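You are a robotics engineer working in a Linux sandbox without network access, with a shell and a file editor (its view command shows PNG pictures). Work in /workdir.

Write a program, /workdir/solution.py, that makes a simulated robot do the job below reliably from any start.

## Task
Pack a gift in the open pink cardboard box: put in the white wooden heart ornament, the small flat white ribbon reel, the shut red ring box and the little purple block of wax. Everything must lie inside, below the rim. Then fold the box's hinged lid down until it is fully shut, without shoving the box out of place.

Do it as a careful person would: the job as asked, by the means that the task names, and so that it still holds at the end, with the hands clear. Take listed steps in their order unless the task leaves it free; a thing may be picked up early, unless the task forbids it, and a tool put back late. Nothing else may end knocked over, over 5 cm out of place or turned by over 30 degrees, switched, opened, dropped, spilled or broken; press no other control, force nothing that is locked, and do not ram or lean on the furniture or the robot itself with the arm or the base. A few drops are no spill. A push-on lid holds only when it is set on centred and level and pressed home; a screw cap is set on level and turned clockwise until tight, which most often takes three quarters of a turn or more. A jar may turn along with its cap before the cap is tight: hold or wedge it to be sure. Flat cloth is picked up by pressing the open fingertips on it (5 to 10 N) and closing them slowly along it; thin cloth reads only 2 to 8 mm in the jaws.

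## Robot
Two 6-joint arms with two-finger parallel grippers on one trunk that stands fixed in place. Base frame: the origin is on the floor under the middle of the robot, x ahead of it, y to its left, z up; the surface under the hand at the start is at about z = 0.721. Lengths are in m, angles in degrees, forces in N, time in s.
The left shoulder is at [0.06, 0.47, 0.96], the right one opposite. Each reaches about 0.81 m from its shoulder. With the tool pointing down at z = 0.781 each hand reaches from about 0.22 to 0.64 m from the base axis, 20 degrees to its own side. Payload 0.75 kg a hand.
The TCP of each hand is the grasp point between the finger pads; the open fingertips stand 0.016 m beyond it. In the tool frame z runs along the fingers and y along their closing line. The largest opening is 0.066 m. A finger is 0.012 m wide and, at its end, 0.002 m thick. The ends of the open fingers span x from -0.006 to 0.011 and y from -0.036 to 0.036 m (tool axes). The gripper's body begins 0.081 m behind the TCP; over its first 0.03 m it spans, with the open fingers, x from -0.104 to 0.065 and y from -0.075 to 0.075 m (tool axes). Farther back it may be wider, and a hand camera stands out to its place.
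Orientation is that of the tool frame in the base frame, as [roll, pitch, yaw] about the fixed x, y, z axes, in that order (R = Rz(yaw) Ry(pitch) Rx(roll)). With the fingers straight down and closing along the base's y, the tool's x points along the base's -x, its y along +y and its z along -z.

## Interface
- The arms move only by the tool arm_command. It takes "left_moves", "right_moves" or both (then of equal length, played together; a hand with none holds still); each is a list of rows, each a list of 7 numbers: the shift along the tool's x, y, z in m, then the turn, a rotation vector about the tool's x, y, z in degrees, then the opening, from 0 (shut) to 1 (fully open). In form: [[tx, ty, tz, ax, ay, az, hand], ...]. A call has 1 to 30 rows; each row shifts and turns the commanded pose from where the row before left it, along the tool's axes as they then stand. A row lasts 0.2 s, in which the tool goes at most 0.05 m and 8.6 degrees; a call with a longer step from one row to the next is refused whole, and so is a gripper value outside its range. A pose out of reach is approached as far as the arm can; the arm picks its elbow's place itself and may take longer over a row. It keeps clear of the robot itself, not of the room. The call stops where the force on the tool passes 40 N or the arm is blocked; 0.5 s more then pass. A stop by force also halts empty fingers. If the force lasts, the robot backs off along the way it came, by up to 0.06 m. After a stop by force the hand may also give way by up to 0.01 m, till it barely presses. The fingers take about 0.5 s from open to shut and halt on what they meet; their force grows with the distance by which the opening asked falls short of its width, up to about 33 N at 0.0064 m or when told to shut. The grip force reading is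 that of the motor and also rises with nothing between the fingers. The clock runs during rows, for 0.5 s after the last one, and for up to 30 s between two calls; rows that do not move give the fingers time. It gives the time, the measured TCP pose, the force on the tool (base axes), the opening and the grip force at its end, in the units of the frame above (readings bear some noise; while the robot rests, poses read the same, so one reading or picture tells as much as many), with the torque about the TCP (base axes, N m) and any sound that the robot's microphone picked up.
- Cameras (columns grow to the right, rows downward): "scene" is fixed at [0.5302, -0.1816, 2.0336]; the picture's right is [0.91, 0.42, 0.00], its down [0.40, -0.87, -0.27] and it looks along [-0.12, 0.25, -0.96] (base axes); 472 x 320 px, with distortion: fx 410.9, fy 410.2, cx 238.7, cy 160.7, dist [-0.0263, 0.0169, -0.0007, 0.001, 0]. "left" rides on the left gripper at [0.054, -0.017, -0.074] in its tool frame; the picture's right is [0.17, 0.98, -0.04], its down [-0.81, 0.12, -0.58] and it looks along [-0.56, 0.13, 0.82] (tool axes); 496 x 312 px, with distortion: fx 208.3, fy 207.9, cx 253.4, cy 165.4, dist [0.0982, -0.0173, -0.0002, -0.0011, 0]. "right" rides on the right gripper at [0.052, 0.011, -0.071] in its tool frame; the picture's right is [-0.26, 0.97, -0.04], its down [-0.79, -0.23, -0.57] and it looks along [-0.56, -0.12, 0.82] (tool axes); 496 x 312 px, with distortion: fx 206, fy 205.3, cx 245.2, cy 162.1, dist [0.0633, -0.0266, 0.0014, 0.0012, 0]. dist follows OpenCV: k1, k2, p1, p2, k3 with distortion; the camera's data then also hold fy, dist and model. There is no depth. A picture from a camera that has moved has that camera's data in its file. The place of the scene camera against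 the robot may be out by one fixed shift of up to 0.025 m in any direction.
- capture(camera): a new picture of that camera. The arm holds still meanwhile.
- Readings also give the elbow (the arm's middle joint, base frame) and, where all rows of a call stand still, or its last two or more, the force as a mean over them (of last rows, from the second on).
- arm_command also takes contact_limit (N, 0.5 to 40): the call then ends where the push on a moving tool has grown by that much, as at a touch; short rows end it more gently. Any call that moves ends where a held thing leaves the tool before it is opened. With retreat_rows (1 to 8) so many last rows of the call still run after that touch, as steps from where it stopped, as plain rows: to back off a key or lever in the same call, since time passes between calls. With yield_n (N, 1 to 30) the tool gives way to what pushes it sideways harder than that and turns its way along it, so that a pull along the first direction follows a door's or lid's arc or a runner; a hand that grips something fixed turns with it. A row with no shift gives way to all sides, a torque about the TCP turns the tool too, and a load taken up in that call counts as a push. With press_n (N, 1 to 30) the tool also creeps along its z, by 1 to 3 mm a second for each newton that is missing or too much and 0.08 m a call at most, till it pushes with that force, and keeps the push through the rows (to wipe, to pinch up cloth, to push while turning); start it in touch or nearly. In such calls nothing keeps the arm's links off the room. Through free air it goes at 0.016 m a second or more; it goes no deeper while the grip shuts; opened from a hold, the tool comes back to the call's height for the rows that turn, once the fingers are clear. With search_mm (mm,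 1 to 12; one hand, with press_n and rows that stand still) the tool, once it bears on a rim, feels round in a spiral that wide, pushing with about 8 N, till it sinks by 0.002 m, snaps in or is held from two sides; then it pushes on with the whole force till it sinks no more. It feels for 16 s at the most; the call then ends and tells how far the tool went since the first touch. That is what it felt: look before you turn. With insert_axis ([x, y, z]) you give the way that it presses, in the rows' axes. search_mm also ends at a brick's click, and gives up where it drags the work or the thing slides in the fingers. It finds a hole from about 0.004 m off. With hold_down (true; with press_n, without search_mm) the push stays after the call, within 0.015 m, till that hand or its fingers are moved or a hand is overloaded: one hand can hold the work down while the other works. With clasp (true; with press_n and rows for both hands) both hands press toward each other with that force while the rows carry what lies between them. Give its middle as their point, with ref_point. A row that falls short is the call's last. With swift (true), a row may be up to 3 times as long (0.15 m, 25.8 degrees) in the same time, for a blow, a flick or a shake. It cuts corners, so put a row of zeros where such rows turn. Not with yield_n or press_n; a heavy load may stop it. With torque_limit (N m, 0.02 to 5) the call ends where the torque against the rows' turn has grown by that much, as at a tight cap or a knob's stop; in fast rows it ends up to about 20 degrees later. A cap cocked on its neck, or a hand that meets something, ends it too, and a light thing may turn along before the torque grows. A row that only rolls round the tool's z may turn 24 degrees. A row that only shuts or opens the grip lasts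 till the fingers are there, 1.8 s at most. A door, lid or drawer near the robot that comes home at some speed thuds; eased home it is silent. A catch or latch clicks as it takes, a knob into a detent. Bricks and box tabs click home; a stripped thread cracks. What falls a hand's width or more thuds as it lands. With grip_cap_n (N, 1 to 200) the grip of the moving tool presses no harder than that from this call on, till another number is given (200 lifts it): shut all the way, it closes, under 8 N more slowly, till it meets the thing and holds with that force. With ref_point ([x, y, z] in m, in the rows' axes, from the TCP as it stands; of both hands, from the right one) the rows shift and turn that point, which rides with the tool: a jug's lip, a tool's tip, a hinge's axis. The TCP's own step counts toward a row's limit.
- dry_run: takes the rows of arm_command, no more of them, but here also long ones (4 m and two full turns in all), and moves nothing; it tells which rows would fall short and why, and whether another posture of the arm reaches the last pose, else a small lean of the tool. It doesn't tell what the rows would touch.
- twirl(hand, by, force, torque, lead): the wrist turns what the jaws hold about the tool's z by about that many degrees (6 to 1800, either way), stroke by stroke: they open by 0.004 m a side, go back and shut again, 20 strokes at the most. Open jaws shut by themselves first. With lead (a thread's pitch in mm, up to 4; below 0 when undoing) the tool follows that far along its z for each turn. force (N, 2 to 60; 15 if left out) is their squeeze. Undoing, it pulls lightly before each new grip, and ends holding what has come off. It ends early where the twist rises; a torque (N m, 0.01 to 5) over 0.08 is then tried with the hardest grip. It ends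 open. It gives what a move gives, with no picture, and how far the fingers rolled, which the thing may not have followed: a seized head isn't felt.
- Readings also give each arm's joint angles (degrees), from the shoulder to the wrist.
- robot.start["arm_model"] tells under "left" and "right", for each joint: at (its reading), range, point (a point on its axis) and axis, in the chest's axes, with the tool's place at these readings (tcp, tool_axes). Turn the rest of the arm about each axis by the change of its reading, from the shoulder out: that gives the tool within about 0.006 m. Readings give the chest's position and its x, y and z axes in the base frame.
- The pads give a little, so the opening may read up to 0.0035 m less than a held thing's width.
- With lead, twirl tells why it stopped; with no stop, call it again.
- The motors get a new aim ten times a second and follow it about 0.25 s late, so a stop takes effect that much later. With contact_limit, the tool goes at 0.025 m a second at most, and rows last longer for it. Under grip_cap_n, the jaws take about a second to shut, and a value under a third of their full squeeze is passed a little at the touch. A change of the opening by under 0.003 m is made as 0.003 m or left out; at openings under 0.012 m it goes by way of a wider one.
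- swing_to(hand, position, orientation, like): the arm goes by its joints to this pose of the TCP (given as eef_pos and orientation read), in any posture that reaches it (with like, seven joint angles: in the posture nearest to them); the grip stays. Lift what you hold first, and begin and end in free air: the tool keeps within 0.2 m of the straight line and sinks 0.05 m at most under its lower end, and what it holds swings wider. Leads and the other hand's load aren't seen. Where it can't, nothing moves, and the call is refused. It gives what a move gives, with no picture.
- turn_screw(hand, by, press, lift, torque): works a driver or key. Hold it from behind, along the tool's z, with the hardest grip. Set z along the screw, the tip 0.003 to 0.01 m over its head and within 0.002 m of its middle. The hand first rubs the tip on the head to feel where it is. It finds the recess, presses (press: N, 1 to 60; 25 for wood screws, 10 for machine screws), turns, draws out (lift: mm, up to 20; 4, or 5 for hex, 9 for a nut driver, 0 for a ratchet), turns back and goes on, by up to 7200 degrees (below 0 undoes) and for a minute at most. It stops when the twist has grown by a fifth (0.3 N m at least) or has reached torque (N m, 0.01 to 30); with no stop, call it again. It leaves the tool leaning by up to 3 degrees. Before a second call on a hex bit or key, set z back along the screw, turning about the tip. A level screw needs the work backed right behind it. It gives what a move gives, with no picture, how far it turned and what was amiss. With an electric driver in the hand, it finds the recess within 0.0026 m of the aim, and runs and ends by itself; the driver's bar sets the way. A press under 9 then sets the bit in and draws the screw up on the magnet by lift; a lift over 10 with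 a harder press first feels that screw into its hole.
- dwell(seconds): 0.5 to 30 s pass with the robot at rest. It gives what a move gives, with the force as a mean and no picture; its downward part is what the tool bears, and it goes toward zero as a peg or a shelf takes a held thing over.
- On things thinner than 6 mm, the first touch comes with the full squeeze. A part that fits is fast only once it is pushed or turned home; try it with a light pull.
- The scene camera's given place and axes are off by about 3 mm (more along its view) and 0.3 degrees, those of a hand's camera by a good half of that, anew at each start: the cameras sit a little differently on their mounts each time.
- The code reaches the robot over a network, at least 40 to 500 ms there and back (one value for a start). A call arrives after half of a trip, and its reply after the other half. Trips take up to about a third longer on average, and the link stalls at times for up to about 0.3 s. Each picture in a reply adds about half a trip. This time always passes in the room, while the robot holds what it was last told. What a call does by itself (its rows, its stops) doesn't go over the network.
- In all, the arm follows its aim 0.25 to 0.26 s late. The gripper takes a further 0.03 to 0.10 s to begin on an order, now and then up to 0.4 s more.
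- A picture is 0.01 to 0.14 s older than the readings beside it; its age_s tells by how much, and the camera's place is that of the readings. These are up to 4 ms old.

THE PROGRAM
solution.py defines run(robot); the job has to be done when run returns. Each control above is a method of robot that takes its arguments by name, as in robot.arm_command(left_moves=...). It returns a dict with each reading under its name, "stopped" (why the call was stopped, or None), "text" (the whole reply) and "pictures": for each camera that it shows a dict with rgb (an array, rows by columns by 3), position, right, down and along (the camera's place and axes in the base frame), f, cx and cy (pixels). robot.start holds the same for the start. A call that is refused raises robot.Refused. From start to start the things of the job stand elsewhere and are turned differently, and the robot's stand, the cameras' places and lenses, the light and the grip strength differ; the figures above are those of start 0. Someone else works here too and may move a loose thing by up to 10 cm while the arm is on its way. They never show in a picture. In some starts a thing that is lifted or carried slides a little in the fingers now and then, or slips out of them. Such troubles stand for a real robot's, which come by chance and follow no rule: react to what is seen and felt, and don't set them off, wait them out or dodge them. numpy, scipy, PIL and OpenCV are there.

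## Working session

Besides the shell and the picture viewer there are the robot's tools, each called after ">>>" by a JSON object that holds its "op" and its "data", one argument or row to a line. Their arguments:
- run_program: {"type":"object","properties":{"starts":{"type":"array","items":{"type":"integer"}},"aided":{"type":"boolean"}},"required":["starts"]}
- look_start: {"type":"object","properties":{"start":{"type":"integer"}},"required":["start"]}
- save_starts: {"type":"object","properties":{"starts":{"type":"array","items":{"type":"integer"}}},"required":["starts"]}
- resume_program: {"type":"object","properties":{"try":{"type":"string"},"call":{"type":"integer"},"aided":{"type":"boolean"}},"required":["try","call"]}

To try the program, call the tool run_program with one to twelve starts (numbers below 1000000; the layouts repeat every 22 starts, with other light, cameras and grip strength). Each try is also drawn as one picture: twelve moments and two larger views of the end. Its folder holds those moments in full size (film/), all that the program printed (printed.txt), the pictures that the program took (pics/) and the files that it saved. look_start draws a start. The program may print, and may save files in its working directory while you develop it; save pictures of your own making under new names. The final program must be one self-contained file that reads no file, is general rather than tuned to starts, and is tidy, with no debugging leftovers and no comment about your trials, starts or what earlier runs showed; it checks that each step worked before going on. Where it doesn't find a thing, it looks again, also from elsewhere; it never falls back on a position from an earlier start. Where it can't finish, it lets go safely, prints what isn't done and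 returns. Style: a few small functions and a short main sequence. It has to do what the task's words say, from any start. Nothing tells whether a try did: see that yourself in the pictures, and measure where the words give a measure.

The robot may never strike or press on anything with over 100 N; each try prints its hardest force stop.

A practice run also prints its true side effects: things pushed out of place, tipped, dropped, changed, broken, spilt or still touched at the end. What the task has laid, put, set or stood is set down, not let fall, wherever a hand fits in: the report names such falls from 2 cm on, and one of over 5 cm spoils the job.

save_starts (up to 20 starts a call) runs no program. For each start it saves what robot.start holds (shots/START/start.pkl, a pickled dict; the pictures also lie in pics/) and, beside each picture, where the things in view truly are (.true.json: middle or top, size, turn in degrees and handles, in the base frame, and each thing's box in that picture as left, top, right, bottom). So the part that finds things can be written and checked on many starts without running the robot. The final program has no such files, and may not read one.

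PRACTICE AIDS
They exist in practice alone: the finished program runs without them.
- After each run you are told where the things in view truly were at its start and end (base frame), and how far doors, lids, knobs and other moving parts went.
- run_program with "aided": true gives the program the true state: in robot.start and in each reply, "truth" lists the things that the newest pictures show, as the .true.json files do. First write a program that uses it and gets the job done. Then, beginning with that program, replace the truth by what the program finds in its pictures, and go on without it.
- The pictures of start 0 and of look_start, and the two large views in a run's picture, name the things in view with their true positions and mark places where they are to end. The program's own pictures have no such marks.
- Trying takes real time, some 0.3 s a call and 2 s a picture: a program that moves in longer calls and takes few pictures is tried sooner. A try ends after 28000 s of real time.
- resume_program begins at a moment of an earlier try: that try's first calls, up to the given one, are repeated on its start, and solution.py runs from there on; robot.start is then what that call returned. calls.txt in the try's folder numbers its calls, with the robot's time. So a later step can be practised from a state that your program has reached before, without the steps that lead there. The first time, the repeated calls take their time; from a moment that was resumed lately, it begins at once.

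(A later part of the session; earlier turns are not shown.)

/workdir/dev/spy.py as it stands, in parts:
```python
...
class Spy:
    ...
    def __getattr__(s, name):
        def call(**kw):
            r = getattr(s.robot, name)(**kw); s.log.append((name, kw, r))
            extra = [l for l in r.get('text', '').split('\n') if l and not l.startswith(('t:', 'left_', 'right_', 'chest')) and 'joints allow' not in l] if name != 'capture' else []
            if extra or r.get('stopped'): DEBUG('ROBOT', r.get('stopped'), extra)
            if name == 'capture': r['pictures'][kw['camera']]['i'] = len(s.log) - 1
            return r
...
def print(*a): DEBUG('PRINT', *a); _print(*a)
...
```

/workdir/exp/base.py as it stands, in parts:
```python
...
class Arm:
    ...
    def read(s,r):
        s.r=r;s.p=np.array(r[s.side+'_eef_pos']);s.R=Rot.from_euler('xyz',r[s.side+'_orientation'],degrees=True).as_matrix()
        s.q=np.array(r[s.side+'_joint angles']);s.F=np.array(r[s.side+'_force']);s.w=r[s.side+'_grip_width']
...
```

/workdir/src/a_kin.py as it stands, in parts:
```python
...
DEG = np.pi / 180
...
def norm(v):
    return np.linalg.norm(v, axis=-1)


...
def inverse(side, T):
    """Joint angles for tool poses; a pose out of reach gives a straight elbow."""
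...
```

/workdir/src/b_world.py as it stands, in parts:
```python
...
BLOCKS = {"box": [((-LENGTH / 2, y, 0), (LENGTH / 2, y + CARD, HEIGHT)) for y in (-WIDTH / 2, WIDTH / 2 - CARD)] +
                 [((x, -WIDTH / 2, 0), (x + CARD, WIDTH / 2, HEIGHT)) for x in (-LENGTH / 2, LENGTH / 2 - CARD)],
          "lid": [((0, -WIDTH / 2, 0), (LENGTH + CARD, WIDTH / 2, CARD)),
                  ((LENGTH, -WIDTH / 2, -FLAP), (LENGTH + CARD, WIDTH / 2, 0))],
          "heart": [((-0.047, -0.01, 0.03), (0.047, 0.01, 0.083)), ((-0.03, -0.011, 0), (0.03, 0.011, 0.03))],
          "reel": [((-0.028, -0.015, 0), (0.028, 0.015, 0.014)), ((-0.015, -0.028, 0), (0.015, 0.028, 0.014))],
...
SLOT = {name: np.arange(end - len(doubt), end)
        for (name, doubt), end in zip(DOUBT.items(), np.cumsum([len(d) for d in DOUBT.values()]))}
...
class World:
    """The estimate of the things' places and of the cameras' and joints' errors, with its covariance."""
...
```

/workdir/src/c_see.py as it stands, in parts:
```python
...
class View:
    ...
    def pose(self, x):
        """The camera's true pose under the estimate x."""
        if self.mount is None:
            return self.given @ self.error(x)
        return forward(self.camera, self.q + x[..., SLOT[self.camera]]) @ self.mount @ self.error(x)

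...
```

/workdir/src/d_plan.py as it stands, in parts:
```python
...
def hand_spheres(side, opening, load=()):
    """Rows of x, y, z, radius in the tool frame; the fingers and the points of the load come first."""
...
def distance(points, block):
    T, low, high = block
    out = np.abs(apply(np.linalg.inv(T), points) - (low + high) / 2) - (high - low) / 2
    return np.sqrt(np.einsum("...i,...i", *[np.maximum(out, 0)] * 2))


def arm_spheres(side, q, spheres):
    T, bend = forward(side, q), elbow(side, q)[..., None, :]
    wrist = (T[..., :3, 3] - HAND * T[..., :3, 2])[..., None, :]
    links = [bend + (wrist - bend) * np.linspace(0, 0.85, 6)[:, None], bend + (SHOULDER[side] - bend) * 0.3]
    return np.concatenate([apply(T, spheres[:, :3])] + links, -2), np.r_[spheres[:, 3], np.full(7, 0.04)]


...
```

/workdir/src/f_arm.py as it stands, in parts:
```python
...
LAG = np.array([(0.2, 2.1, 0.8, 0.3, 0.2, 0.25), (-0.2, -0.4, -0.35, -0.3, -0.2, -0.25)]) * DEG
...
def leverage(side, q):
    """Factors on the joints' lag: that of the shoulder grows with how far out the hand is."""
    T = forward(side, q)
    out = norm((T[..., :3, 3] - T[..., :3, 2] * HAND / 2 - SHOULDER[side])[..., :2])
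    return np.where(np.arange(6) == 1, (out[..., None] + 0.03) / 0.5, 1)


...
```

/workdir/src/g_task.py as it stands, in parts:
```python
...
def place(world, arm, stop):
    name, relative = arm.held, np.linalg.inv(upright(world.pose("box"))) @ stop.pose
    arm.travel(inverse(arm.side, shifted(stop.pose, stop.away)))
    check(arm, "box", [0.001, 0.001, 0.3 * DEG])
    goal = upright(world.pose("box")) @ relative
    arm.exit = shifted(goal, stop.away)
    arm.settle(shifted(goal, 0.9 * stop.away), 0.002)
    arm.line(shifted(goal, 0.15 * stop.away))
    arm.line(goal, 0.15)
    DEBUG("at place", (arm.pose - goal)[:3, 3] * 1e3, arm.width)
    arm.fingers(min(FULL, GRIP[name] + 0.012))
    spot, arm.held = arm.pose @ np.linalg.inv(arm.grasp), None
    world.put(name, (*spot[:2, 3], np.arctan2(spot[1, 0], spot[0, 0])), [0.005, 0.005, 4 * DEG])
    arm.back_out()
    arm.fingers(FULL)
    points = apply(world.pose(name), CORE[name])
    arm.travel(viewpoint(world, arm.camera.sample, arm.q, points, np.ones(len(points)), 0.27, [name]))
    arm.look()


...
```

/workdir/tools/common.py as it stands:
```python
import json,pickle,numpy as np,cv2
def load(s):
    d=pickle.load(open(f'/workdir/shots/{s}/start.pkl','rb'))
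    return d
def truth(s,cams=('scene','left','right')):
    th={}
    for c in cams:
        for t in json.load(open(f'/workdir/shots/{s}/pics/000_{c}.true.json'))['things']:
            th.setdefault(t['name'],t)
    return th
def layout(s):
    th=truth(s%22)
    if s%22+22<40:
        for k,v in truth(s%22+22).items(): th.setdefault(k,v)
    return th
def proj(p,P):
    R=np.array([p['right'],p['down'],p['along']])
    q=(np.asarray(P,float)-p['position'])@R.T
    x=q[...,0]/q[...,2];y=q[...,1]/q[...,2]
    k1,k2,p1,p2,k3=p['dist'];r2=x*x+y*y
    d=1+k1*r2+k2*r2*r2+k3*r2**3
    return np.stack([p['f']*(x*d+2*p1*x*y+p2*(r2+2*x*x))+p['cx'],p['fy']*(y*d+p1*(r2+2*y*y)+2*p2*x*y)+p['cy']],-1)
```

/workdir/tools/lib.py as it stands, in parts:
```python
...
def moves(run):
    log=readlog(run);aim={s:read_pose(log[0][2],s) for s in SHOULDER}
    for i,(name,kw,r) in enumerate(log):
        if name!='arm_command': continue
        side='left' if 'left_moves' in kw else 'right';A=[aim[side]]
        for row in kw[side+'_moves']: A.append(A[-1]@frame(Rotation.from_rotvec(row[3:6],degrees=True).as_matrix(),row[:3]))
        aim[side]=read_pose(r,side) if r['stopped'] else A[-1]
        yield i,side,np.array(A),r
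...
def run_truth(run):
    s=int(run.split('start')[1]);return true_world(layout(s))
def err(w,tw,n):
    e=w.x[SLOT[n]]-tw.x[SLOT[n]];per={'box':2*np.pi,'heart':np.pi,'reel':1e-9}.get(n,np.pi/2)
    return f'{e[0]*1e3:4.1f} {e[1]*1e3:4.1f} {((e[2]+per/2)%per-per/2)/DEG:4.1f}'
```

>>> {"op": "run_program", "data": {
  "starts": [0,1,2,3,4,6,7,8]
}}

```text
start 0: the program ran to its end; ended at 399 s after 137 calls; force stops 0; side effects: none; picture: runs/011_start0/film.png
truly, at the start (base frame, m): heart ornament middle [0.322, -0.046, 0.763], turned -33.0 degrees; shoe box middle [0.645, 0.192, 0.769], turned 164.0 degrees; ribbon reel middle [0.294, 0.062, 0.728], turned 72.0 degrees; ring box middle [0.426, 0.257, 0.731], turned 92.0 degrees; wax melt middle [0.308, 0.285, 0.728], turned -173.0 degrees; shoe box lid middle [0.599, 0.032, 0.967], turned to 98.0 degrees (shut 0.0, open 105.0); punch lever middle [0.34, -0.246, 0.919], turned to -0.0 degrees (shut 0.0, open 35.0); punch ram middle [0.339, -0.197, 0.81], slid to -0.0 (shut 0.0, open 0.016)
truly, at the end (base frame, m): shoe box middle [0.662, 0.19, 0.769], turned 163.0 degrees; shoe box lid middle [0.664, 0.197, 0.818], turned to -0.0 degrees (shut 0.0, open 105.0); punch lever middle [0.34, -0.246, 0.919], turned to -0.0 degrees (shut 0.0, open 35.0)
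truly, parts that move: shoe box lid turns from 0 (shut) to 105 (open) degrees: 98 at the start, -0 to 98 on the way, -0 at the end; punch lever turns from 0 (shut) to 35 (open) degrees: -0 at the start, -0 to -0 on the way, -0 at the end; punch ram slides from 0 (shut) to 16 (open) mm: -0 at the start, -0 to -0 on the way, -0 at the end; ring box lid turns from 0 (shut) to 105 (open) degrees: -0 at the start, -0 to -0 on the way, -0 at the end; counting money box lid turns from 0 (shut) to 105 (open) degrees: -0 at the start, -0 to -0 on the way, -0 at the end; label printer lid turns from 0 (shut) to 105 (open) degrees: -0 at the start, -0 to -0 on the way, -0 at the end; label printer power button slides from 0 (shut) to 3 (open) mm: -0 at the start, -0 to -0 on the way, -0 at the end; label printer print button slides from 0 (shut) to 3 (open) mm: -0 at the start, -0 to -0 on the way, -0 at the end

start 1: the program ran to its end; ended at 569 s after 205 calls; force stops 0; side effects: none; picture: runs/011_start1/film.png
truly, at the start (base frame, m): heart ornament middle [0.675, -0.159, 0.761], turned -116.0 degrees; shoe box middle [0.651, 0.133, 0.767], turned 152.0 degrees; ribbon reel middle [0.609, -0.132, 0.727], turned 39.0 degrees; ring box middle [0.472, -0.031, 0.73], turned -174.0 degrees; wax melt middle [0.433, 0.155, 0.727], turned -154.0 degrees; shoe box lid middle [0.564, -0.031, 0.962], turned to 105.0 degrees (shut 0.0, open 105.0)
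truly, at the end (base frame, m): shoe box middle [0.654, 0.132, 0.767], turned 151.0 degrees; shoe box lid middle [0.657, 0.138, 0.816], turned to -0.0 degrees (shut 0.0, open 105.0)
truly, parts that move: shoe box lid turns from 0 (shut) to 105 (open) degrees: 105 at the start, -0 to 105 on the way, -0 at the end; ring box lid turns from 0 (shut) to 105 (open) degrees: -0 at the start, -0 to -0 on the way, -0 at the end; punch lever turns from 0 (shut) to 35 (open) degrees: -0 at the start, -0 to -0 on the way, -0 at the end; punch ram slides from 0 (shut) to 16 (open) mm: -0 at the start, -0 to -0 on the way, -0 at the end; label printer lid turns from 0 (shut) to 105 (open) degrees: -0 at the start, -0 to -0 on the way, -0 at the end; label printer print button slides from 0 (shut) to 3 (open) mm: -0 at the start, -0 to -0 on the way, -0 at the end; counting money box lid turns from 0 (shut) to 105 (open) degrees: -0 at the start, -0 to -0 on the way, -0 at the end; label printer power button slides from 0 (shut) to 3 (open) mm: -0 at the start, -0 to -0 on the way, -0 at the end

start 2: the program ran to its end; ended at 674 s after 260 calls; force stops 1, the hardest at 40 N; side effects: none; picture: runs/011_start2/film.png
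truly, at the start (base frame, m): heart ornament middle [0.637, -0.179, 0.767], turned -173.0 degrees; shoe box middle [0.578, 0.15, 0.773], turned 160.0 degrees; ribbon reel middle [0.529, -0.142, 0.732], turned 165.0 degrees; ring box middle [0.461, -0.027, 0.735], turned -93.0 degrees; wax melt middle [0.407, 0.019, 0.732], turned 145.0 degrees; shoe box lid middle [0.516, -0.025, 0.967], turned to 105.0 degrees (shut 0.0, open 105.0)
truly, at the end (base frame, m): shoe box middle [0.586, 0.134, 0.773], turned 161.0 degrees; shoe box lid middle [0.588, 0.141, 0.822], turned to -0.0 degrees (shut 0.0, open 105.0)
truly, parts that move: shoe box lid turns from 0 (shut) to 105 (open) degrees: 105 at the start, -0 to 105 on the way, -0 at the end; ring box lid turns from 0 (shut) to 105 (open) degrees: -0 at the start, -0 to -0 on the way, -0 at the end; punch lever turns from 0 (shut) to 35 (open) degrees: -0 at the start, -0 to -0 on the way, -0 at the end; punch ram slides from 0 (shut) to 16 (open) mm: -0 at the start, -0 to -0 on the way, -0 at the end; label printer lid turns from 0 (shut) to 105 (open) degrees: -0 at the start, -0 to -0 on the way, -0 at the end; counting money box lid turns from 0 (shut) to 105 (open) degrees: -0 at the start, -0 to -0 on the way, -0 at the end; label printer power button slides from 0 (shut) to 3 (open) mm: -0 at the start, -0 to -0 on the way, -0 at the end; label printer print button slides from 0 (shut) to 3 (open) mm: -0 at the start, -0 to -0 on the way, -0 at the end
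the wax is not where it was
the left arm was stopped: stopped in row 5 (left hand): the force on the tool passed its limit at 40 N (the readings are from after the stop); the commanded pose is now the measured one

start 3: the program ran to its end; ended at 133 s after 38 calls; force stops 0; side effects: wood heart is still touched; picture: runs/011_start3/film.png
truly, at the start (base frame, m): heart ornament middle [0.304, -0.205, 0.754], turned -34.0 degrees; shoe box middle [0.566, 0.026, 0.76], turned -140.0 degrees; ribbon reel middle [0.284, -0.124, 0.719], turned -13.0 degrees; ring box middle [0.306, 0.006, 0.722], turned 65.0 degrees; wax melt middle [0.29, 0.141, 0.719], turned -40.0 degrees; shoe box lid middle [0.685, -0.116, 0.955], turned to 105.0 degrees (shut 0.0, open 105.0); punch lever middle [0.326, -0.447, 0.91], turned to -0.0 degrees (shut 0.0, open 35.0)
truly, at the end (base frame, m): heart ornament middle [0.559, -0.044, 0.873], turned -156.0 degrees; shoe box middle [0.578, 0.038, 0.76], turned -138.0 degrees; ribbon reel middle [0.284, -0.124, 0.719], turned -13.0 degrees; ring box middle [0.306, 0.006, 0.722], turned 65.0 degrees; wax melt middle [0.29, 0.141, 0.719], turned -40.0 degrees; shoe box lid middle [0.702, -0.099, 0.955], turned to 105.0 degrees (shut 0.0, open 105.0); ring box lid middle [0.306, 0.006, 0.744], turned to -0.0 degrees (shut 0.0, open 105.0); counting money box lid middle [0.587, -0.339, 0.797], turned to -0.0 degrees (shut 0.0, open 105.0); counting money box middle [0.587, -0.339, 0.752], turned 0.0 degrees; label printer lid middle [0.452, -0.339, 0.782], turned to -0.0 degrees (shut 0.0, open 105.0); label printer middle [0.452, -0.365, 0.743], turned 0.0 degrees; cordless clothes steamer power middle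 [0.839, -0.307, 0.822], slid to 0.0 (shut 0.0, open 0.014); bobble remover middle [0.695, -0.369, 0.747], turned 25.0 degrees; steamer filler cap middle [0.825, -0.337, 0.884], turned -38.0 degrees; cordless clothes steamer middle [0.81, -0.356, 0.8], turned -38.0 degrees; coin middle [0.613, -0.438, 0.714], turned 59.0 degrees
truly, parts that move: shoe box lid turns from 0 (shut) to 105 (open) degrees: 105 at the start, 105 to 105 on the way, 105 at the end; punch lever turns from 0 (shut) to 35 (open) degrees: -0 at the start, -0 to -0 on the way, -0 at the end; punch ram slides from 0 (shut) to 16 (open) mm: -0 at the start, -0 to -0 on the way, -0 at the end; ring box lid turns from 0 (shut) to 105 (open) degrees: -0 at the start, -0 to -0 on the way, -0 at the end; label printer lid turns from 0 (shut) to 105 (open) degrees: -0 at the start, -0 to -0 on the way, -0 at the end; counting money box lid turns from 0 (shut) to 105 (open) degrees: -0 at the start, -0 to -0 on the way, -0 at the end; bobble remover power slides from 0 (shut) to 14 (open) mm: -0 at the start, -0 to -0 on the way, -0 at the end; label printer power button slides from 0 (shut) to 3 (open) mm: -0 at the start, -0 to -0 on the way, -0 at the end
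the box is not where it was

start 4: the program ran to its end; ended at 441 s after 169 calls; force stops 1, the hardest at 57 N; side effects: none; picture: runs/011_start4/film.png
truly, at the start (base frame, m): heart ornament middle [0.548, 0.078, 0.757], turned -125.0 degrees; shoe box middle [0.448, 0.37, 0.763], turned -81.0 degrees; ribbon reel middle [0.404, 0.036, 0.723], turned 15.0 degrees; ring box middle [0.338, 0.092, 0.726], turned -55.0 degrees; wax melt middle [0.246, 0.199, 0.723], turned 41.0 degrees; shoe box lid middle [0.631, 0.398, 0.958], turned to 105.0 degrees (shut 0.0, open 105.0)
truly, at the end (base frame, m): shoe box middle [0.457, 0.399, 0.763], turned -87.0 degrees; shoe box lid middle [0.45, 0.399, 0.812], turned to -0.0 degrees (shut 0.0, open 105.0)
truly, parts that move: shoe box lid turns from 0 (shut) to 105 (open) degrees: 105 at the start, -0 to 105 on the way, -0 at the end; ring box lid turns from 0 (shut) to 105 (open) degrees: -0 at the start, -0 to -0 on the way, -0 at the end; label printer lid turns from 0 (shut) to 105 (open) degrees: -0 at the start, -0 to -0 on the way, -0 at the end; punch lever turns from 0 (shut) to 35 (open) degrees: -0 at the start, -0 to -0 on the way, -0 at the end; counting money box lid turns from 0 (shut) to 105 (open) degrees: -0 at the start, -0 to -0 on the way, -0 at the end; punch ram slides from 0 (shut) to 16 (open) mm: -0 at the start, -0 to -0 on the way, -0 at the end; cordless clothes steamer power slides from 0 (shut) to 14 (open) mm: 0 at the start, 0 to 0 on the way, 0 at the end; bobble remover power slides from 0 (shut) to 14 (open) mm: -0 at the start, -0 to -0 on the way, -0 at the end
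the left arm was stopped: stopped in row 3 (left hand): the force on the tool passed its limit at 57 N (the readings are from after the stop); the commanded pose is now the measured one

start 6: the program ran to its end; ended at 177 s after 61 calls; force stops 0; side effects: wood heart is still touched; picture: runs/011_start6/film.png
truly, at the start (base frame, m): heart ornament middle [0.696, -0.197, 0.768], turned -151.0 degrees; shoe box middle [0.606, 0.147, 0.774], turned 164.0 degrees; ribbon reel middle [0.41, 0.03, 0.734], turned 61.0 degrees; ring box middle [0.434, -0.058, 0.737], turned 177.0 degrees; wax melt middle [0.592, -0.168, 0.734], turned 46.0 degrees; shoe box lid middle [0.56, -0.013, 0.973], turned to 97.7 degrees (shut 0.0, open 105.0)
truly, at the end (base frame, m): heart ornament middle [0.61, 0.227, 0.885], turned -31.0 degrees; shoe box middle [0.628, 0.072, 0.774], turned 160.0 degrees; ribbon reel middle [0.41, 0.03, 0.734], turned 61.0 degrees; ring box middle [0.434, -0.058, 0.737], turned 177.0 degrees; wax melt middle [0.592, -0.168, 0.734], turned 46.0 degrees; shoe box lid middle [0.57, -0.084, 0.973], turned to 97.7 degrees (shut 0.0, open 105.0); ring box lid middle [0.434, -0.058, 0.758], turned to -0.0 degrees (shut 0.0, open 105.0); left armrest middle [0.426, 0.441, 0.631], turned to -0.0 degrees (shut 0.0, open 90.0); counting money box lid middle [0.898, -0.101, 0.811], turned to -0.0 degrees (shut 0.0, open 105.0); letter ornament middle [1.042, 0.151, 0.793], turned -16.0 degrees
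truly, parts that move: shoe box lid turns from 0 (shut) to 105 (open) degrees: 97.7 at the start, 97.7 to 97.7 on the way, 97.7 at the end; ring box lid turns from 0 (shut) to 105 (open) degrees: -0 at the start, -0 to -0 on the way, -0 at the end; punch lever turns from 0 (shut) to 35 (open) degrees: -0 at the start, -0 to -0 on the way, -0 at the end; punch ram slides from 0 (shut) to 16 (open) mm: -0 at the start, -0 to -0 on the way, -0 at the end; label printer lid turns from 0 (shut) to 105 (open) degrees: -0 at the start, -0 to -0 on the way, -0 at the end; label printer print button slides from 0 (shut) to 3 (open) mm: -0 at the start, -0 to -0 on the way, -0 at the end; counting money box lid turns from 0 (shut) to 105 (open) degrees: -0 at the start, -0 to -0 on the way, -0 at the end; label printer power button slides from 0 (shut) to 3 (open) mm: -0 at the start, -0 to -0 on the way, -0 at the end
the box is not where it was

start 7: the program ran to its end; ended at 274 s after 74 calls; force stops 0; side effects: none; picture: runs/011_start7/film.png
truly, at the start (base frame, m): heart ornament middle [0.469, -0.269, 0.764], turned -156.0 degrees; shoe box middle [0.559, -0.014, 0.77], turned -33.0 degrees; ribbon reel middle [0.35, 0.086, 0.729], turned 158.0 degrees; ring box middle [0.35, -0.028, 0.732], turned -40.0 degrees; wax melt middle [0.305, -0.119, 0.729], turned -84.0 degrees; shoe box lid middle [0.659, 0.142, 0.965], turned to 105.0 degrees (shut 0.0, open 105.0); punch lever middle [0.305, -0.464, 0.92], turned to -0.0 degrees (shut 0.0, open 35.0)
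truly, at the end (base frame, m): heart ornament middle [0.469, -0.269, 0.764], turned -156.0 degrees; shoe box middle [0.554, -0.002, 0.77], turned -37.0 degrees; ribbon reel middle [0.35, 0.086, 0.729], turned 158.0 degrees; ring box middle [0.35, -0.028, 0.732], turned -40.0 degrees; wax melt middle [0.305, -0.119, 0.729], turned -84.0 degrees; shoe box lid middle [0.665, 0.146, 0.965], turned to 105.0 degrees (shut 0.0, open 105.0); punch lever middle [0.305, -0.464, 0.92], turned to -0.0 degrees (shut 0.0, open 35.0); punch ram middle [0.31, -0.415, 0.811], slid to -0.0 (shut 0.0, open 0.016); leather punch press middle [0.306, -0.453, 0.783], turned -7.0 degrees
truly, parts that move: shoe box lid turns from 0 (shut) to 105 (open) degrees: 105 at the start, 105 to 105 on the way, 105 at the end; punch lever turns from 0 (shut) to 35 (open) degrees: -0 at the start, -0 to -0 on the way, -0 at the end; punch ram slides from 0 (shut) to 16 (open) mm: -0 at the start, -0 to -0 on the way, -0 at the end; ring box lid turns from 0 (shut) to 105 (open) degrees: -0 at the start, -0 to -0 on the way, -0 at the end; counting money box lid turns from 0 (shut) to 105 (open) degrees: -0 at the start, -0 to -0 on the way, -0 at the end; bobble remover power slides from 0 (shut) to 14 (open) mm: -0 at the start, -0 to -0 on the way, -0 at the end; label printer lid turns from 0 (shut) to 105 (open) degrees: -0 at the start, -0 to -0 on the way, -0 at the end; label printer print button slides from 0 (shut) to 3 (open) mm: -0 at the start, -0 to -0 on the way, -0 at the end
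no way to move the heart
no way to move the heart
no way to move the heart

start 8: the program ran to its end; ended at 349 s after 115 calls; force stops 0; side effects: shoe box was pushed out of place; ring box is still touched; ring box lid is still touched; picture: runs/011_start8/film.png
truly, at the start (base frame, m): heart ornament middle [0.432, -0.192, 0.766], turned -16.0 degrees; shoe box middle [0.536, -0.042, 0.773], turned 60.0 degrees; ribbon reel middle [0.356, -0.101, 0.732], turned 167.0 degrees; ring box middle [0.427, 0.174, 0.735], turned -22.0 degrees; wax melt middle [0.313, 0.181, 0.732], turned 85.0 degrees; shoe box lid middle [0.388, 0.042, 0.971], turned to 99.0 degrees (shut 0.0, open 105.0); punch lever middle [0.318, -0.399, 0.923], turned to -0.0 degrees (shut 0.0, open 35.0); punch ram middle [0.318, -0.351, 0.813], slid to -0.0 (shut 0.0, open 0.016); leather punch press middle [0.318, -0.388, 0.786], turned 0.0 degrees; label printer lid middle [0.444, -0.291, 0.795], turned to -0.0 degrees (shut 0.0, open 105.0); leather tab middle [0.407, -0.461, 0.727], turned 0.0 degrees
truly, at the end (base frame, m): heart ornament middle [0.533, -0.062, 0.77], turned 33.0 degrees; shoe box middle [0.456, -0.025, 0.773], turned 64.0 degrees; ring box middle [0.445, -0.011, 0.868], turned -29.0 degrees; wax melt middle [0.313, 0.181, 0.732], turned 85.0 degrees; shoe box lid middle [0.303, 0.05, 0.971], turned to 99.1 degrees (shut 0.0, open 105.0); ring box lid middle [0.445, -0.011, 0.889], turned to 0.0 degrees (shut 0.0, open 105.0); label printer lid middle [0.444, -0.291, 0.795], turned to -0.0 degrees (shut 0.0, open 105.0); punch lever middle [0.318, -0.399, 0.923], turned to -0.0 degrees (shut 0.0, open 35.0); counting money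 box lid middle [0.579, -0.274, 0.809], turned to -0.0 degrees (shut 0.0, open 105.0); counting money box middle [0.579, -0.274, 0.765], turned 1.0 degrees; label printer middle [0.443, -0.318, 0.756], turned 0.0 degrees; label printer power button middle [0.483, -0.35, 0.746], slid to -0.0 (shut 0.0, open 0.003); label printer print button middle [0.483, -0.372, 0.746], slid to -0.0 (shut 0.0, open 0.003); leather punch press middle [0.318, -0.388, 0.786], turned 0.0 degrees; coin middle [0.555, -0.364, 0.726], turned -156.0 degrees; coin middle [0.585, -0.381, 0.726], turned 46.0 degrees
truly, parts that move: shoe box lid turns from 0 (shut) to 105 (open) degrees: 99 at the start, 99 to 99.1 on the way, 99.1 at the end; punch lever turns from 0 (shut) to 35 (open) degrees: -0 at the start, -0 to -0 on the way, -0 at the end; punch ram slides from 0 (shut) to 16 (open) mm: -0 at the start, -0 to -0 on the way, -0 at the end; label printer lid turns from 0 (shut) to 105 (open) degrees: -0 at the start, -0 to -0 on the way, -0 at the end; ring box lid turns from 0 (shut) to 105 (open) degrees: -0 at the start, -0 to -0 on the way, 0 at the end; counting money box lid turns from 0 (shut) to 105 (open) degrees: -0 at the start, -0 to -0 on the way, -0 at the end; label printer print button slides from 0 (shut) to 3 (open) mm: -0 at the start, -0 to -0 on the way, -0 at the end; label printer power button slides from 0 (shut) to 3 (open) mm: -0 at the start, -0 to -0 on the way, -0 at the end
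the right arm was stopped: stopped in row 8 (right hand): the held thing left the tool; the commanded pose is now the measured one
the box is not where it was
```

```bash
cd /workdir && cat > /tmp/n1.py <<'E'
exec(open('/workdir/tools/lib.py').read())
# compact notes with box movement
for run in sys.argv[1:]:
    print('=====',run)
    tw=run_truth(run);seen={s[0]:s for s in pickle.load(open(f'/workdir/runs/{run}/seen.pkl','rb'))};last=None
    for l in open(f'/workdir/runs/{run}/notes.txt'):
        l=l.rstrip()
        if not l.startswith('['): print(l);continue
        i=int(l[1:l.index(']')])
        if ' see ' in l:
            w=World();w.__dict__.update(seen[i][2]);b=w.x[SLOT['box']]
            moved=last is not None and (norm((b-last)[:2])>.003 or abs(b-last)[2]>1.2*DEG) and i>10;last=b
            if moved or min(list(seen[i][3].values())+[1])<.42: print(l,'| box',err(w,tw,'box'))
        elif any(k in l for k in('plan','ROBOT','PRINT','stroke','cpu','at place')): print(l[:130])
E
python3 /tmp/n1.py 011_start{0,1,2,3,4,6,7,8}
```

```text
===== 011_start0
[3] see s box:0.75 lid:0.31 ring:0.83 wax:0.79 lid 100.0 | box  5.5 14.0  0.1
[7] see l box:0.74 lid:0.19 fing:0.67 lid 99.1 | box -2.5  3.4  0.0
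[21] plan heart left 0.104 0.126 30
[40] at place [ 3.6  -3.81 12.72] 0.0174
[45] plan reel left 0.125 0.158 30
[47] see l reel:0.75 fing:0.37 lid 98.3 | box -2.3 -0.2 -0.0
[60] at place [ 1.66 -1.04  2.99] 0.0529
[65] plan ring box left 0.207 0.108 40
[67] see l box:0.02 wax:0.75 ring:0.81 fing:0.70 lid 98.3 | box  0.5 -1.0 -0.7
[69] see l box:0.03 wax:0.74 ring:0.64 fing:0.82 lid 98.3 | box  0.4 -1.2 -0.7
[79] see l box:0.79 hear:0.41 lid 98.3 | box -0.1 -1.3 -0.7
[84] at place [ 2.45 -0.31  2.99] 0.0476
[89] plan wax left 0.0179 0.325 10
[102] see l box:0.75 hear:0.35 reel:0.91 ring:0.46 lid 98.3 | box  4.0 -1.0 -1.5
[106] at place [-0.23  0.07  0.18] 0.0232
[111] see l box:0.73 lid:0.72 hear:0.38 reel:0.80 ring:0.51 wax:0.68 fing:0.67 lid 98.3 | box  4.5  0.9 -1.2
[112] stroke left [0.18 0.07 2.14 1.35 1.68 0.04] [110.34   0.  ]
[127] ROBOT None ['heard: click']
[134] see s box:0.69 lid:0.68 lid -0.7 | box 14.9 -0.6 -1.1
[137] cpu 55.1
===== 011_start1
[19] see r box:0.77 lid:0.01 ring:0.82 wax:0.80 fing:0.41 lid 105.5 | box -0.8 -0.6  0.1
[21] see r box:0.74 lid:0.00 fing:0.49 lid 105.5 | box -0.8 -0.6  0.1
[22] plan heart right 0.431 0.247 40
[38] at place [0.25 1.01 0.79] 0.0174
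[43] plan heart left 0.0904 0.259 30
[60] at place [-0.48 -0.61  0.56] 0.0174
[65] plan reel right 0.0675 0.136 20
[81] at place [-0.47 -1.06  0.04] 0.0539
[86] plan reel left 0.162 0.375 40
[91] see l box:0.75 lid:0.39 wax:0.76 ring:0.47 reel:0.79 fing:0.76 lid 105.4 | box  0.6 -0.5  0.3
[105] at place [ 0.48  0.3  -0.88] 0.0542
[110] plan ring box right 0.12 0.115 30
[128] at place [ 0.61 -0.7   1.46] 0.0474
[133] plan ring box left 0.157 0.418 40
[151] at place [ 0.82 -1.01  1.52] 0.0473
[156] plan wax left 0.0678 1.08 20
[158] see l box:0.77 lid:0.00 wax:0.82 fing:0.74 lid 105.3 | box -1.1 -0.9  0.3
[170] see l box:0.84 hear:0.74 reel:0.65 ring:0.39 lid 105.3 | box -1.5 -1.8  0.3
[173] at place [ 2.22 -1.07  3.44] 0.0233
[179] stroke left [ 0.27  0.07  1.15  1.17 -0.49  0.55] [117.3   0. ]
[195] ROBOT None ['heard: click']
[202] see s box:0.80 lid:0.81 lid -0.4 | box  3.2  0.3 -0.2
[205] cpu 46.9
===== 011_start2
[9] see l box:0.71 lid:0.19 ring:0.79 wax:0.76 fing:0.67 lid 105.2 | box  3.3 -2.7  0.8
[11] see l box:0.75 lid:0.71 ring:0.79 wax:0.76 fing:0.70 lid 104.8 | box  3.6  1.0  0.8
[17] see r box:0.62 lid:0.22 ring:0.76 wax:0.55 fing:0.57 lid 104.8 | box  0.8 -2.2  0.4
[22] plan heart right 0.161 0.106 30
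[38] at place [2.1  0.12 4.43] 0.0172
[43] plan heart left 0.0442 0.0628 10
[62] at place [ 0.61 -0.16  4.79] 0.0174
[67] plan reel right 0.034 0.0809 20
[83] see r box:0.69 wax:0.77 ring:0.58 hear:0.00 lid 105.0 | box -3.3  1.1  0.2
[86] at place [-0.41  0.3   1.01] 0.0544
[91] plan reel left 0.00669 0.139 0
[107] at place [ 1.85 -2.35  8.07] 0.0532
[112] plan ring box left 0.335 0.124 40
[127] at place [0.06 0.51 1.59] 0.0472
[132] see l box:0.79 ring:0.37 fing:0.75 lid 105.0 | box -4.7  0.4  0.1
[132] plan wax left 0.217 0.279 10
[136] see l box:0.71 wax:0.01 fing:0.82 lid 105.0 | box -4.3 -0.4  0.3
[136] PRINT the wax is not where it was
[147] see l hear:0.82 reel:0.78 ring:0.33 box:0.78 lid:0.82 wax:0.76 fing:0.76 lid 104.9 | box -4.8  0.5  0.3
[158] see r hear:0.62 reel:0.75 ring:0.39 box:0.75 lid:0.77 wax:0.79 fing:0.83 lid 104.9 | box -4.8  0.5  0.1
[161] see r reel:0.67 ring:0.38 box:0.71 lid:0.67 wax:0.77 fing:0.82 lid 104.9 | box -4.4  1.1  0.2
[162] plan wax left 0.168 0.0941 30
[180] at place [ 0.21 -1.91  0.52] 0.0232
[186] stroke left [ 0.17  0.04  2.02  1.18 -1.11  0.01] [116.93   0.  ]
[203] ROBOT None ['heard: click']
[205] ROBOT stopped in row 5 (left hand): the force on the tool passed its limit at 40 N (the readings are from after the stop); t
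[205] PRINT the left arm was stopped: stopped in row 5 (left hand): the force on the tool passed its limit at 40 N (the readings a
[207] ROBOT None ['stops so far: 1, the hardest at 40 N']
[208] ROBOT None ['stops so far: 1, the hardest at 40 N']
[209] ROBOT None ['stops so far: 1, the hardest at 40 N']
[211] ROBOT None ['stops so far: 1, the hardest at 40 N']
[212] see s hear:0.07 reel:0.14 ring:0.01 box:0.00 lid:0.04 wax:0.01 lid 104.9 | box -5.0  2.9  0.1
[213] ROBOT None ['stops so far: 1, the hardest at 40 N']
[214] see l hear:0.10 reel:0.09 ring:0.01 box:0.72 lid:0.09 wax:0.01 fing:0.82 lid 104.9 | box -5.1  2.5 -0.0
[215] ROBOT None ['stops so far: 1, the hardest at 40 N']
[216] see l hear:0.05 ring:0.01 box:0.69 lid:0.11 fing:0.74 lid 104.9 | box -5.6  2.2  0.1
[217] ROBOT None ['stops so far: 1, the hardest at 40 N']
[218] see l hear:0.07 ring:0.01 box:0.58 lid:0.12 wax:0.02 fing:0.78 lid 104.9 | box -5.4  2.3  0.1
[219] ROBOT None ['stops so far: 1, the hardest at 40 N']
[220] see l hear:0.10 reel:0.10 ring:0.02 box:0.69 lid:0.05 fing:0.62 lid 104.9 | box -5.5  1.9  0.1
[221] ROBOT None ['stops so far: 1, the hardest at 40 N']
[222] ROBOT None ['stops so far: 1, the hardest at 40 N']
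[223] ROBOT None ['stops so far: 1, the hardest at 40 N']
[224] see r hear:0.09 reel:0.09 ring:0.01 box:0.74 lid:0.07 wax:0.03 fing:0.83 lid 104.9 | box -5.4  1.9  0.2
[225] ROBOT None ['stops so far: 1, the hardest at 40 N']
[226] ROBOT None ['stops so far: 1, the hardest at 40 N']
[227] see r reel:0.09 ring:0.03 box:0.67 lid:0.07 wax:0.02 fing:0.62 lid 104.9 | box -5.5  1.4  0.2
[228] ROBOT None ['stops so far: 1, the hardest at 40 N']
[229] ROBOT None ['stops so far: 1, the hardest at 40 N']
[230] see r box:0.74 lid:0.13 fing:0.78 lid 104.9 | box -5.4  1.2  0.2
[231] ROBOT None ['stops so far: 1, the hardest at 40 N']
[232] see r hear:0.10 reel:0.11 ring:0.02 box:0.75 lid:0.01 wax:0.02 fing:0.77 lid 104.9 | box -5.3  1.3  0.2
[233] ROBOT None ['stops so far: 1, the hardest at 40 N']
[234] ROBOT None ['stops so far: 1, the hardest at 40 N']
[234] stroke left [0.18 0.06 1.83 0.98 1.77 0.12] [116.9   0. ]
[235] ROBOT None ['stops so far: 1, the hardest at 40 N']
[236] ROBOT None ['stops so far: 1, the hardest at 40 N']
[237] ROBOT None ['stops so far: 1, the hardest at 40 N']
[238] ROBOT None ['stops so far: 1, the hardest at 40 N']
[239] ROBOT None ['stops so far: 1, the hardest at 40 N']
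[240] ROBOT None ['stops so far: 1, the hardest at 40 N']
[241] ROBOT None ['stops so far: 1, the hardest at 40 N']
[242] ROBOT None ['stops so far: 1, the hardest at 40 N']
[243] ROBOT None ['stops so far: 1, the hardest at 40 N']
[244] ROBOT None ['stops so far: 1, the hardest at 40 N']
[245] ROBOT None ['stops so far: 1, the hardest at 40 N']
[246] ROBOT None ['stops so far: 1, the hardest at 40 N']
[247] ROBOT None ['stops so far: 1, the hardest at 40 N']
[248] ROBOT None ['stops so far: 1, the hardest at 40 N']
[249] ROBOT None ['stops so far: 1, the hardest at 40 N']
[250] ROBOT None ['stops so far: 1, the hardest at 40 N']
[251] ROBOT None ['stops so far: 1, the hardest at 40 N']
[252] ROBOT None ['stops so far: 1, the hardest at 40 N']
[254] ROBOT None ['stops so far: 1, the hardest at 40 N']
[255] ROBOT None ['stops so far: 1, the hardest at 40 N']
[256] ROBOT None ['stops so far: 1, the hardest at 40 N']
[257] see s box:0.79 lid:0.78 lid -0.7 | box  5.8 -12.4  0.3
[258] ROBOT None ['stops so far: 1, the hardest at 40 N']
[260] ROBOT None ['stops so far: 1, the hardest at 40 N']
[260] cpu 87.8
===== 011_start3
[14] see r box:0.74 lid:0.36 ring:0.76 fing:0.79 lid 105.2 | box -6.5 -1.4  0.4
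[16] see r box:0.71 lid:0.53 fing:0.79 lid 105.4 | box -11.0 -1.8  0.2
[20] see r box:0.74 lid:0.36 ring:0.80 wax:0.76 fing:0.79 lid 105.6 | box -10.5 -0.1  0.3
[21] plan heart right 0.374 0.397 30
[36] see r box:0.37 lid:0.04 lid 105.6 | box -10.4  0.0  0.3
[36] PRINT the box is not where it was
[38] cpu 36.7
===== 011_start4
[3] see s box:0.77 lid:0.32 ring:0.83 wax:0.75 lid 101.7 | box -5.9  4.4 -0.4
[21] plan heart left 0.557 0.0209 10
[36] see l box:0.75 wax:0.73 lid 104.3 | box  4.4  5.8 -1.0
[39] at place [ 0.61 -0.45  4.31] 0.0176
[44] plan reel left 0.00825 0.0795 10
[60] at place [ 1.61 -0.22  5.72] 0.0531
[65] plan ring box left 0.00136 0.0637 0
[80] at place [0.65 0.39 5.36] 0.0472
[85] see l box:0.80 lid:0.00 hear:0.83 reel:0.95 ring:0.34 fing:0.55 lid 104.4 | box  4.7  7.1 -1.6
[85] plan wax left 0.0221 0.0586 20
[87] see l box:0.63 wax:0.77 hear:0.71 ring:0.28 fing:0.81 lid 104.4 | box  4.6  7.3 -1.7
[99] at place [-0.11 -0.75  1.07] 0.0232
[105] stroke left [ 0.18 -0.07 -1.31  1.69 -1.59  0.14] [116.35   8.7 ]
[124] see s box:0.70 lid:0.72 lid 7.1 | box  2.3 12.0 -2.4
[124] stroke left [ 0.27 -0.   -2.86  0.07 -0.63  0.38] [19.11  0.  ]
[128] ROBOT None ['heard: click']
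[130] ROBOT stopped in row 3 (left hand): the force on the tool passed its limit at 57 N (the readings are from after the stop); t
[130] PRINT the left arm was stopped: stopped in row 3 (left hand): the force on the tool passed its limit at 57 N (the readings a
[132] ROBOT None ['stops so far: 1, the hardest at 57 N']
[133] ROBOT None ['stops so far: 1, the hardest at 57 N']
[135] ROBOT None ['stops so far: 1, the hardest at 57 N']
[136] see s box:0.71 lid:0.71 lid 6.0 | box  5.6 32.3 174.4
[137] ROBOT None ['stops so far: 1, the hardest at 57 N']
[139] ROBOT None ['stops so far: 1, the hardest at 57 N']
[141] ROBOT None ['stops so far: 1, the hardest at 57 N']
[143] ROBOT None ['stops so far: 1, the hardest at 57 N']
[145] ROBOT None ['stops so far: 1, the hardest at 57 N']
[146] ROBOT None ['stops so far: 1, the hardest at 57 N']
[148] ROBOT None ['stops so far: 1, the hardest at 57 N']
[150] ROBOT None ['stops so far: 1, the hardest at 57 N']
[152] ROBOT None ['stops so far: 1, the hardest at 57 N']
[154] ROBOT None ['stops so far: 1, the hardest at 57 N']
[154] stroke left [ 0.27  0.    1.39  0.07 -1.98  0.26] [11.47  0.  ]
[155] ROBOT None ['stops so far: 1, the hardest at 57 N']
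[156] ROBOT None ['stops so far: 1, the hardest at 57 N']
[157] ROBOT None ['stops so far: 1, the hardest at 57 N']
[158] ROBOT None ['stops so far: 1, the hardest at 57 N']
[159] ROBOT None ['stops so far: 1, the hardest at 57 N']
[160] ROBOT None ['stops so far: 1, the hardest at 57 N']
[161] ROBOT None ['stops so far: 1, the hardest at 57 N']
[163] ROBOT None ['stops so far: 1, the hardest at 57 N']
[164] ROBOT None ['stops so far: 1, the hardest at 57 N']
[165] ROBOT None ['stops so far: 1, the hardest at 57 N']
[166] see s box:0.72 lid:0.71 lid -1.5 | box 10.5 32.5 174.4
[167] ROBOT None ['stops so far: 1, the hardest at 57 N']
[169] ROBOT None ['stops so far: 1, the hardest at 57 N']
[169] cpu 75.9
===== 011_start6
[20] see r box:0.71 lid:0.70 fing:0.64 lid 97.8 | box  1.8  1.4  0.1
[23] plan heart right 0.49 0.282 40
[41] at place [-1.56  2.69  4.14] 0.0173
[46] plan heart left 0.0488 0.0619 10
[51] see l box:0.05 ring:0.73 reel:0.73 hear:0.74 fing:0.61 lid 97.9 | box  2.4  2.0  0.2
[61] see l box:0.04 lid 97.9 | box  2.4  2.0  0.2
[61] PRINT the box is not where it was
[61] cpu 36.1
===== 011_start7
[23] PRINT no way to move the heart
[46] PRINT no way to move the heart
[70] PRINT no way to move the heart
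[74] cpu 110
===== 011_start8
[3] see s box:0.77 lid:0.40 ring:0.85 wax:0.79 lid 100.3 | box -1.8 -1.5  0.7
[7] see l box:0.72 lid:0.12 ring:0.85 wax:0.77 fing:0.76 lid 99.9 | box -6.0 -7.8  0.6
[14] see r box:0.76 lid:0.79 wax:0.75 fing:0.79 lid 99.6 | box  2.9  1.4  0.8
[21] plan heart right 0.237 0.132 40
[25] see r box:0.02 hear:0.74 fing:0.79 lid 99.5 | box  4.5  5.0  1.0
[33] ROBOT stopped in row 8 (right hand): the held thing left the tool; the commanded pose is now the measured one ['stopped in ro
[33] PRINT the right arm was stopped: stopped in row 8 (right hand): the held thing left the tool; the commanded pose is now the m
[39] see s box:0.76 lid:0.21 ring:0.84 wax:0.79 lid 99.5 | box -67.5 49.0  0.8
[59] plan heart right 0.246 0.0422 20
[79] at place [2.73 1.34 3.47] 0.0174
[84] plan reel right 0.139 0.141 30
[97] at place [ 0.32 -0.54 -0.15] 0.0544
[102] plan ring box left 0.188 0.804 40
[115] see l box:0.22 hear:0.22 lid 99.2 | box -65.4 52.6  1.4
[115] PRINT the box is not where it was
[115] cpu 93.9
```

```bash
cd /workdir && sed -i "s/'left_', 'right_', 'chest'))/'left_', 'right_', 'chest', 'stops so far', 'stopped in'))/" dev/spy.py && cat > /tmp/n2.py <<'E'
exec(open('/workdir/tools/lib.py').read())
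# modelled clearance to box/lid per move
lim=float(([a[2:] for a in sys.argv if a.startswith('l=')]+['25'])[0])
for run in [a for a in sys.argv[1:] if '=' not in a]:
    print('=====',run)
    seen=pickle.load(open(f'/workdir/runs/{run}/seen.pkl','rb'));tw=run_truth(run)
    for i,side,A,r in moves(run):
        prev=[s for s in seen if s[0]<i];nxt=[s for s in seen if s[0]>i]
        if not prev or not nxt or len(A)==6 and np.allclose(A[0],A[-1]): continue
        w=World();w.__dict__.update(prev[-1][2]);w2=World();w2.__dict__.update(nxt[0][2])
        if abs(w2.x[1]-w.x[1])>20*DEG: break
        off=seen[min(len(seen)-1,len(prev)+3)][2]['x'][SLOT[side]]
        q=inverse(side,A)+off;q=q+LAG.mean(0)*leverage(side,q)
        q=np.array([np.interp(np.arange(0,len(q)-.99,.2),np.arange(len(q)),c) for c in q.T]).T
        sp=hand_spheres(side,r[side+'_grip_width']);c,rad=arm_spheres(side,q,sp)
        out=[]
        for n in('box','lid'):
            g=np.min([distance(c,(w.pose(n),*np.array(b))) for b in BLOCKS[n]],0)-rad
            k,j=np.unravel_index(np.argmin(g),g.shape)
            if g.min()<lim/1e3: out.append(f"{n} {g.min()*1e3:.0f}mm at {k/len(q):.2f} by {'finger' if j<12 else 'bar' if j<24 else ['cam','cam2','back1','back2','b1','b2','b3'][j-24] if j<31 else 'link%d'%(j-31)}")
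        d=w2.x[SLOT['box']]-w.x[SLOT['box']]
        if out: print(i,side[0],len(A)-1,'|'.join(out),f'-> moved {norm(d[:2])*1e3:.1f} {d[2]/DEG:.1f}')
E
python3 /tmp/n2.py 011_start{3,7,4,8} l=22
```

```text
===== 011_start3
35 r 24 box 19mm at 0.69 by finger -> moved 0.0 0.0
===== 011_start7
===== 011_start4
39 l 7 box 16mm at 0.83 by back2 -> moved 1.0 -0.2
41 l 12 box 12mm at 0.00 by finger -> moved 1.0 -0.2
60 l 7 box 15mm at 0.97 by back2 -> moved 0.4 -0.0
62 l 12 box 15mm at 0.00 by back2 -> moved 0.4 -0.0
80 l 8 box 11mm at 0.85 by back1 -> moved 1.1 -0.1
82 l 13 box 11mm at 0.00 by back1 -> moved 1.1 -0.1
95 l 21 box 17mm at 0.71 by finger -> moved 0.0 -0.2
98 l 9 box 20mm at 0.76 by bar -> moved 1.4 0.3
99 l 7 box 7mm at 0.97 by bar -> moved 1.4 0.3
101 l 12 box 7mm at 0.00 by bar -> moved 1.4 0.3
===== 011_start8
78 r 9 box 17mm at 0.87 by cam -> moved 2.4 0.4
79 r 7 box 13mm at 0.69 by cam -> moved 2.4 0.4
81 r 13 box 13mm at 0.00 by cam -> moved 2.4 0.4
93 r 22 box 18mm at 0.64 by finger -> moved 0.5 -0.1
96 r 9 box 11mm at 0.87 by bar|lid 16mm at 0.87 by bar -> moved 0.5 -0.1
97 r 6 box 10mm at 0.81 by bar|lid 15mm at 0.65 by bar -> moved 0.5 -0.1
99 r 13 box 10mm at 0.00 by bar|lid 15mm at 0.00 by bar -> moved 0.5 -0.1
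104 l 24 lid 19mm at 0.97 by finger -> moved 1.9 0.4
106 l 8 lid 20mm at 0.20 by finger -> moved 0.2 0.0
109 l 8 box 21mm at 0.90 by finger -> moved 0.0 0.0
110 l 4 box 21mm at 0.00 by finger -> moved 0.0 0.0
111 l 12 box 21mm at 0.93 by finger -> moved 0.0 0.0
113 l 13 box 21mm at 0.15 by finger|lid 22mm at 0.53 by finger -> moved 0.0 0.0
114 l 23 box 1mm at 0.70 by finger|lid 7mm at 0.95 by link3 -> moved 0.0 0.0
```

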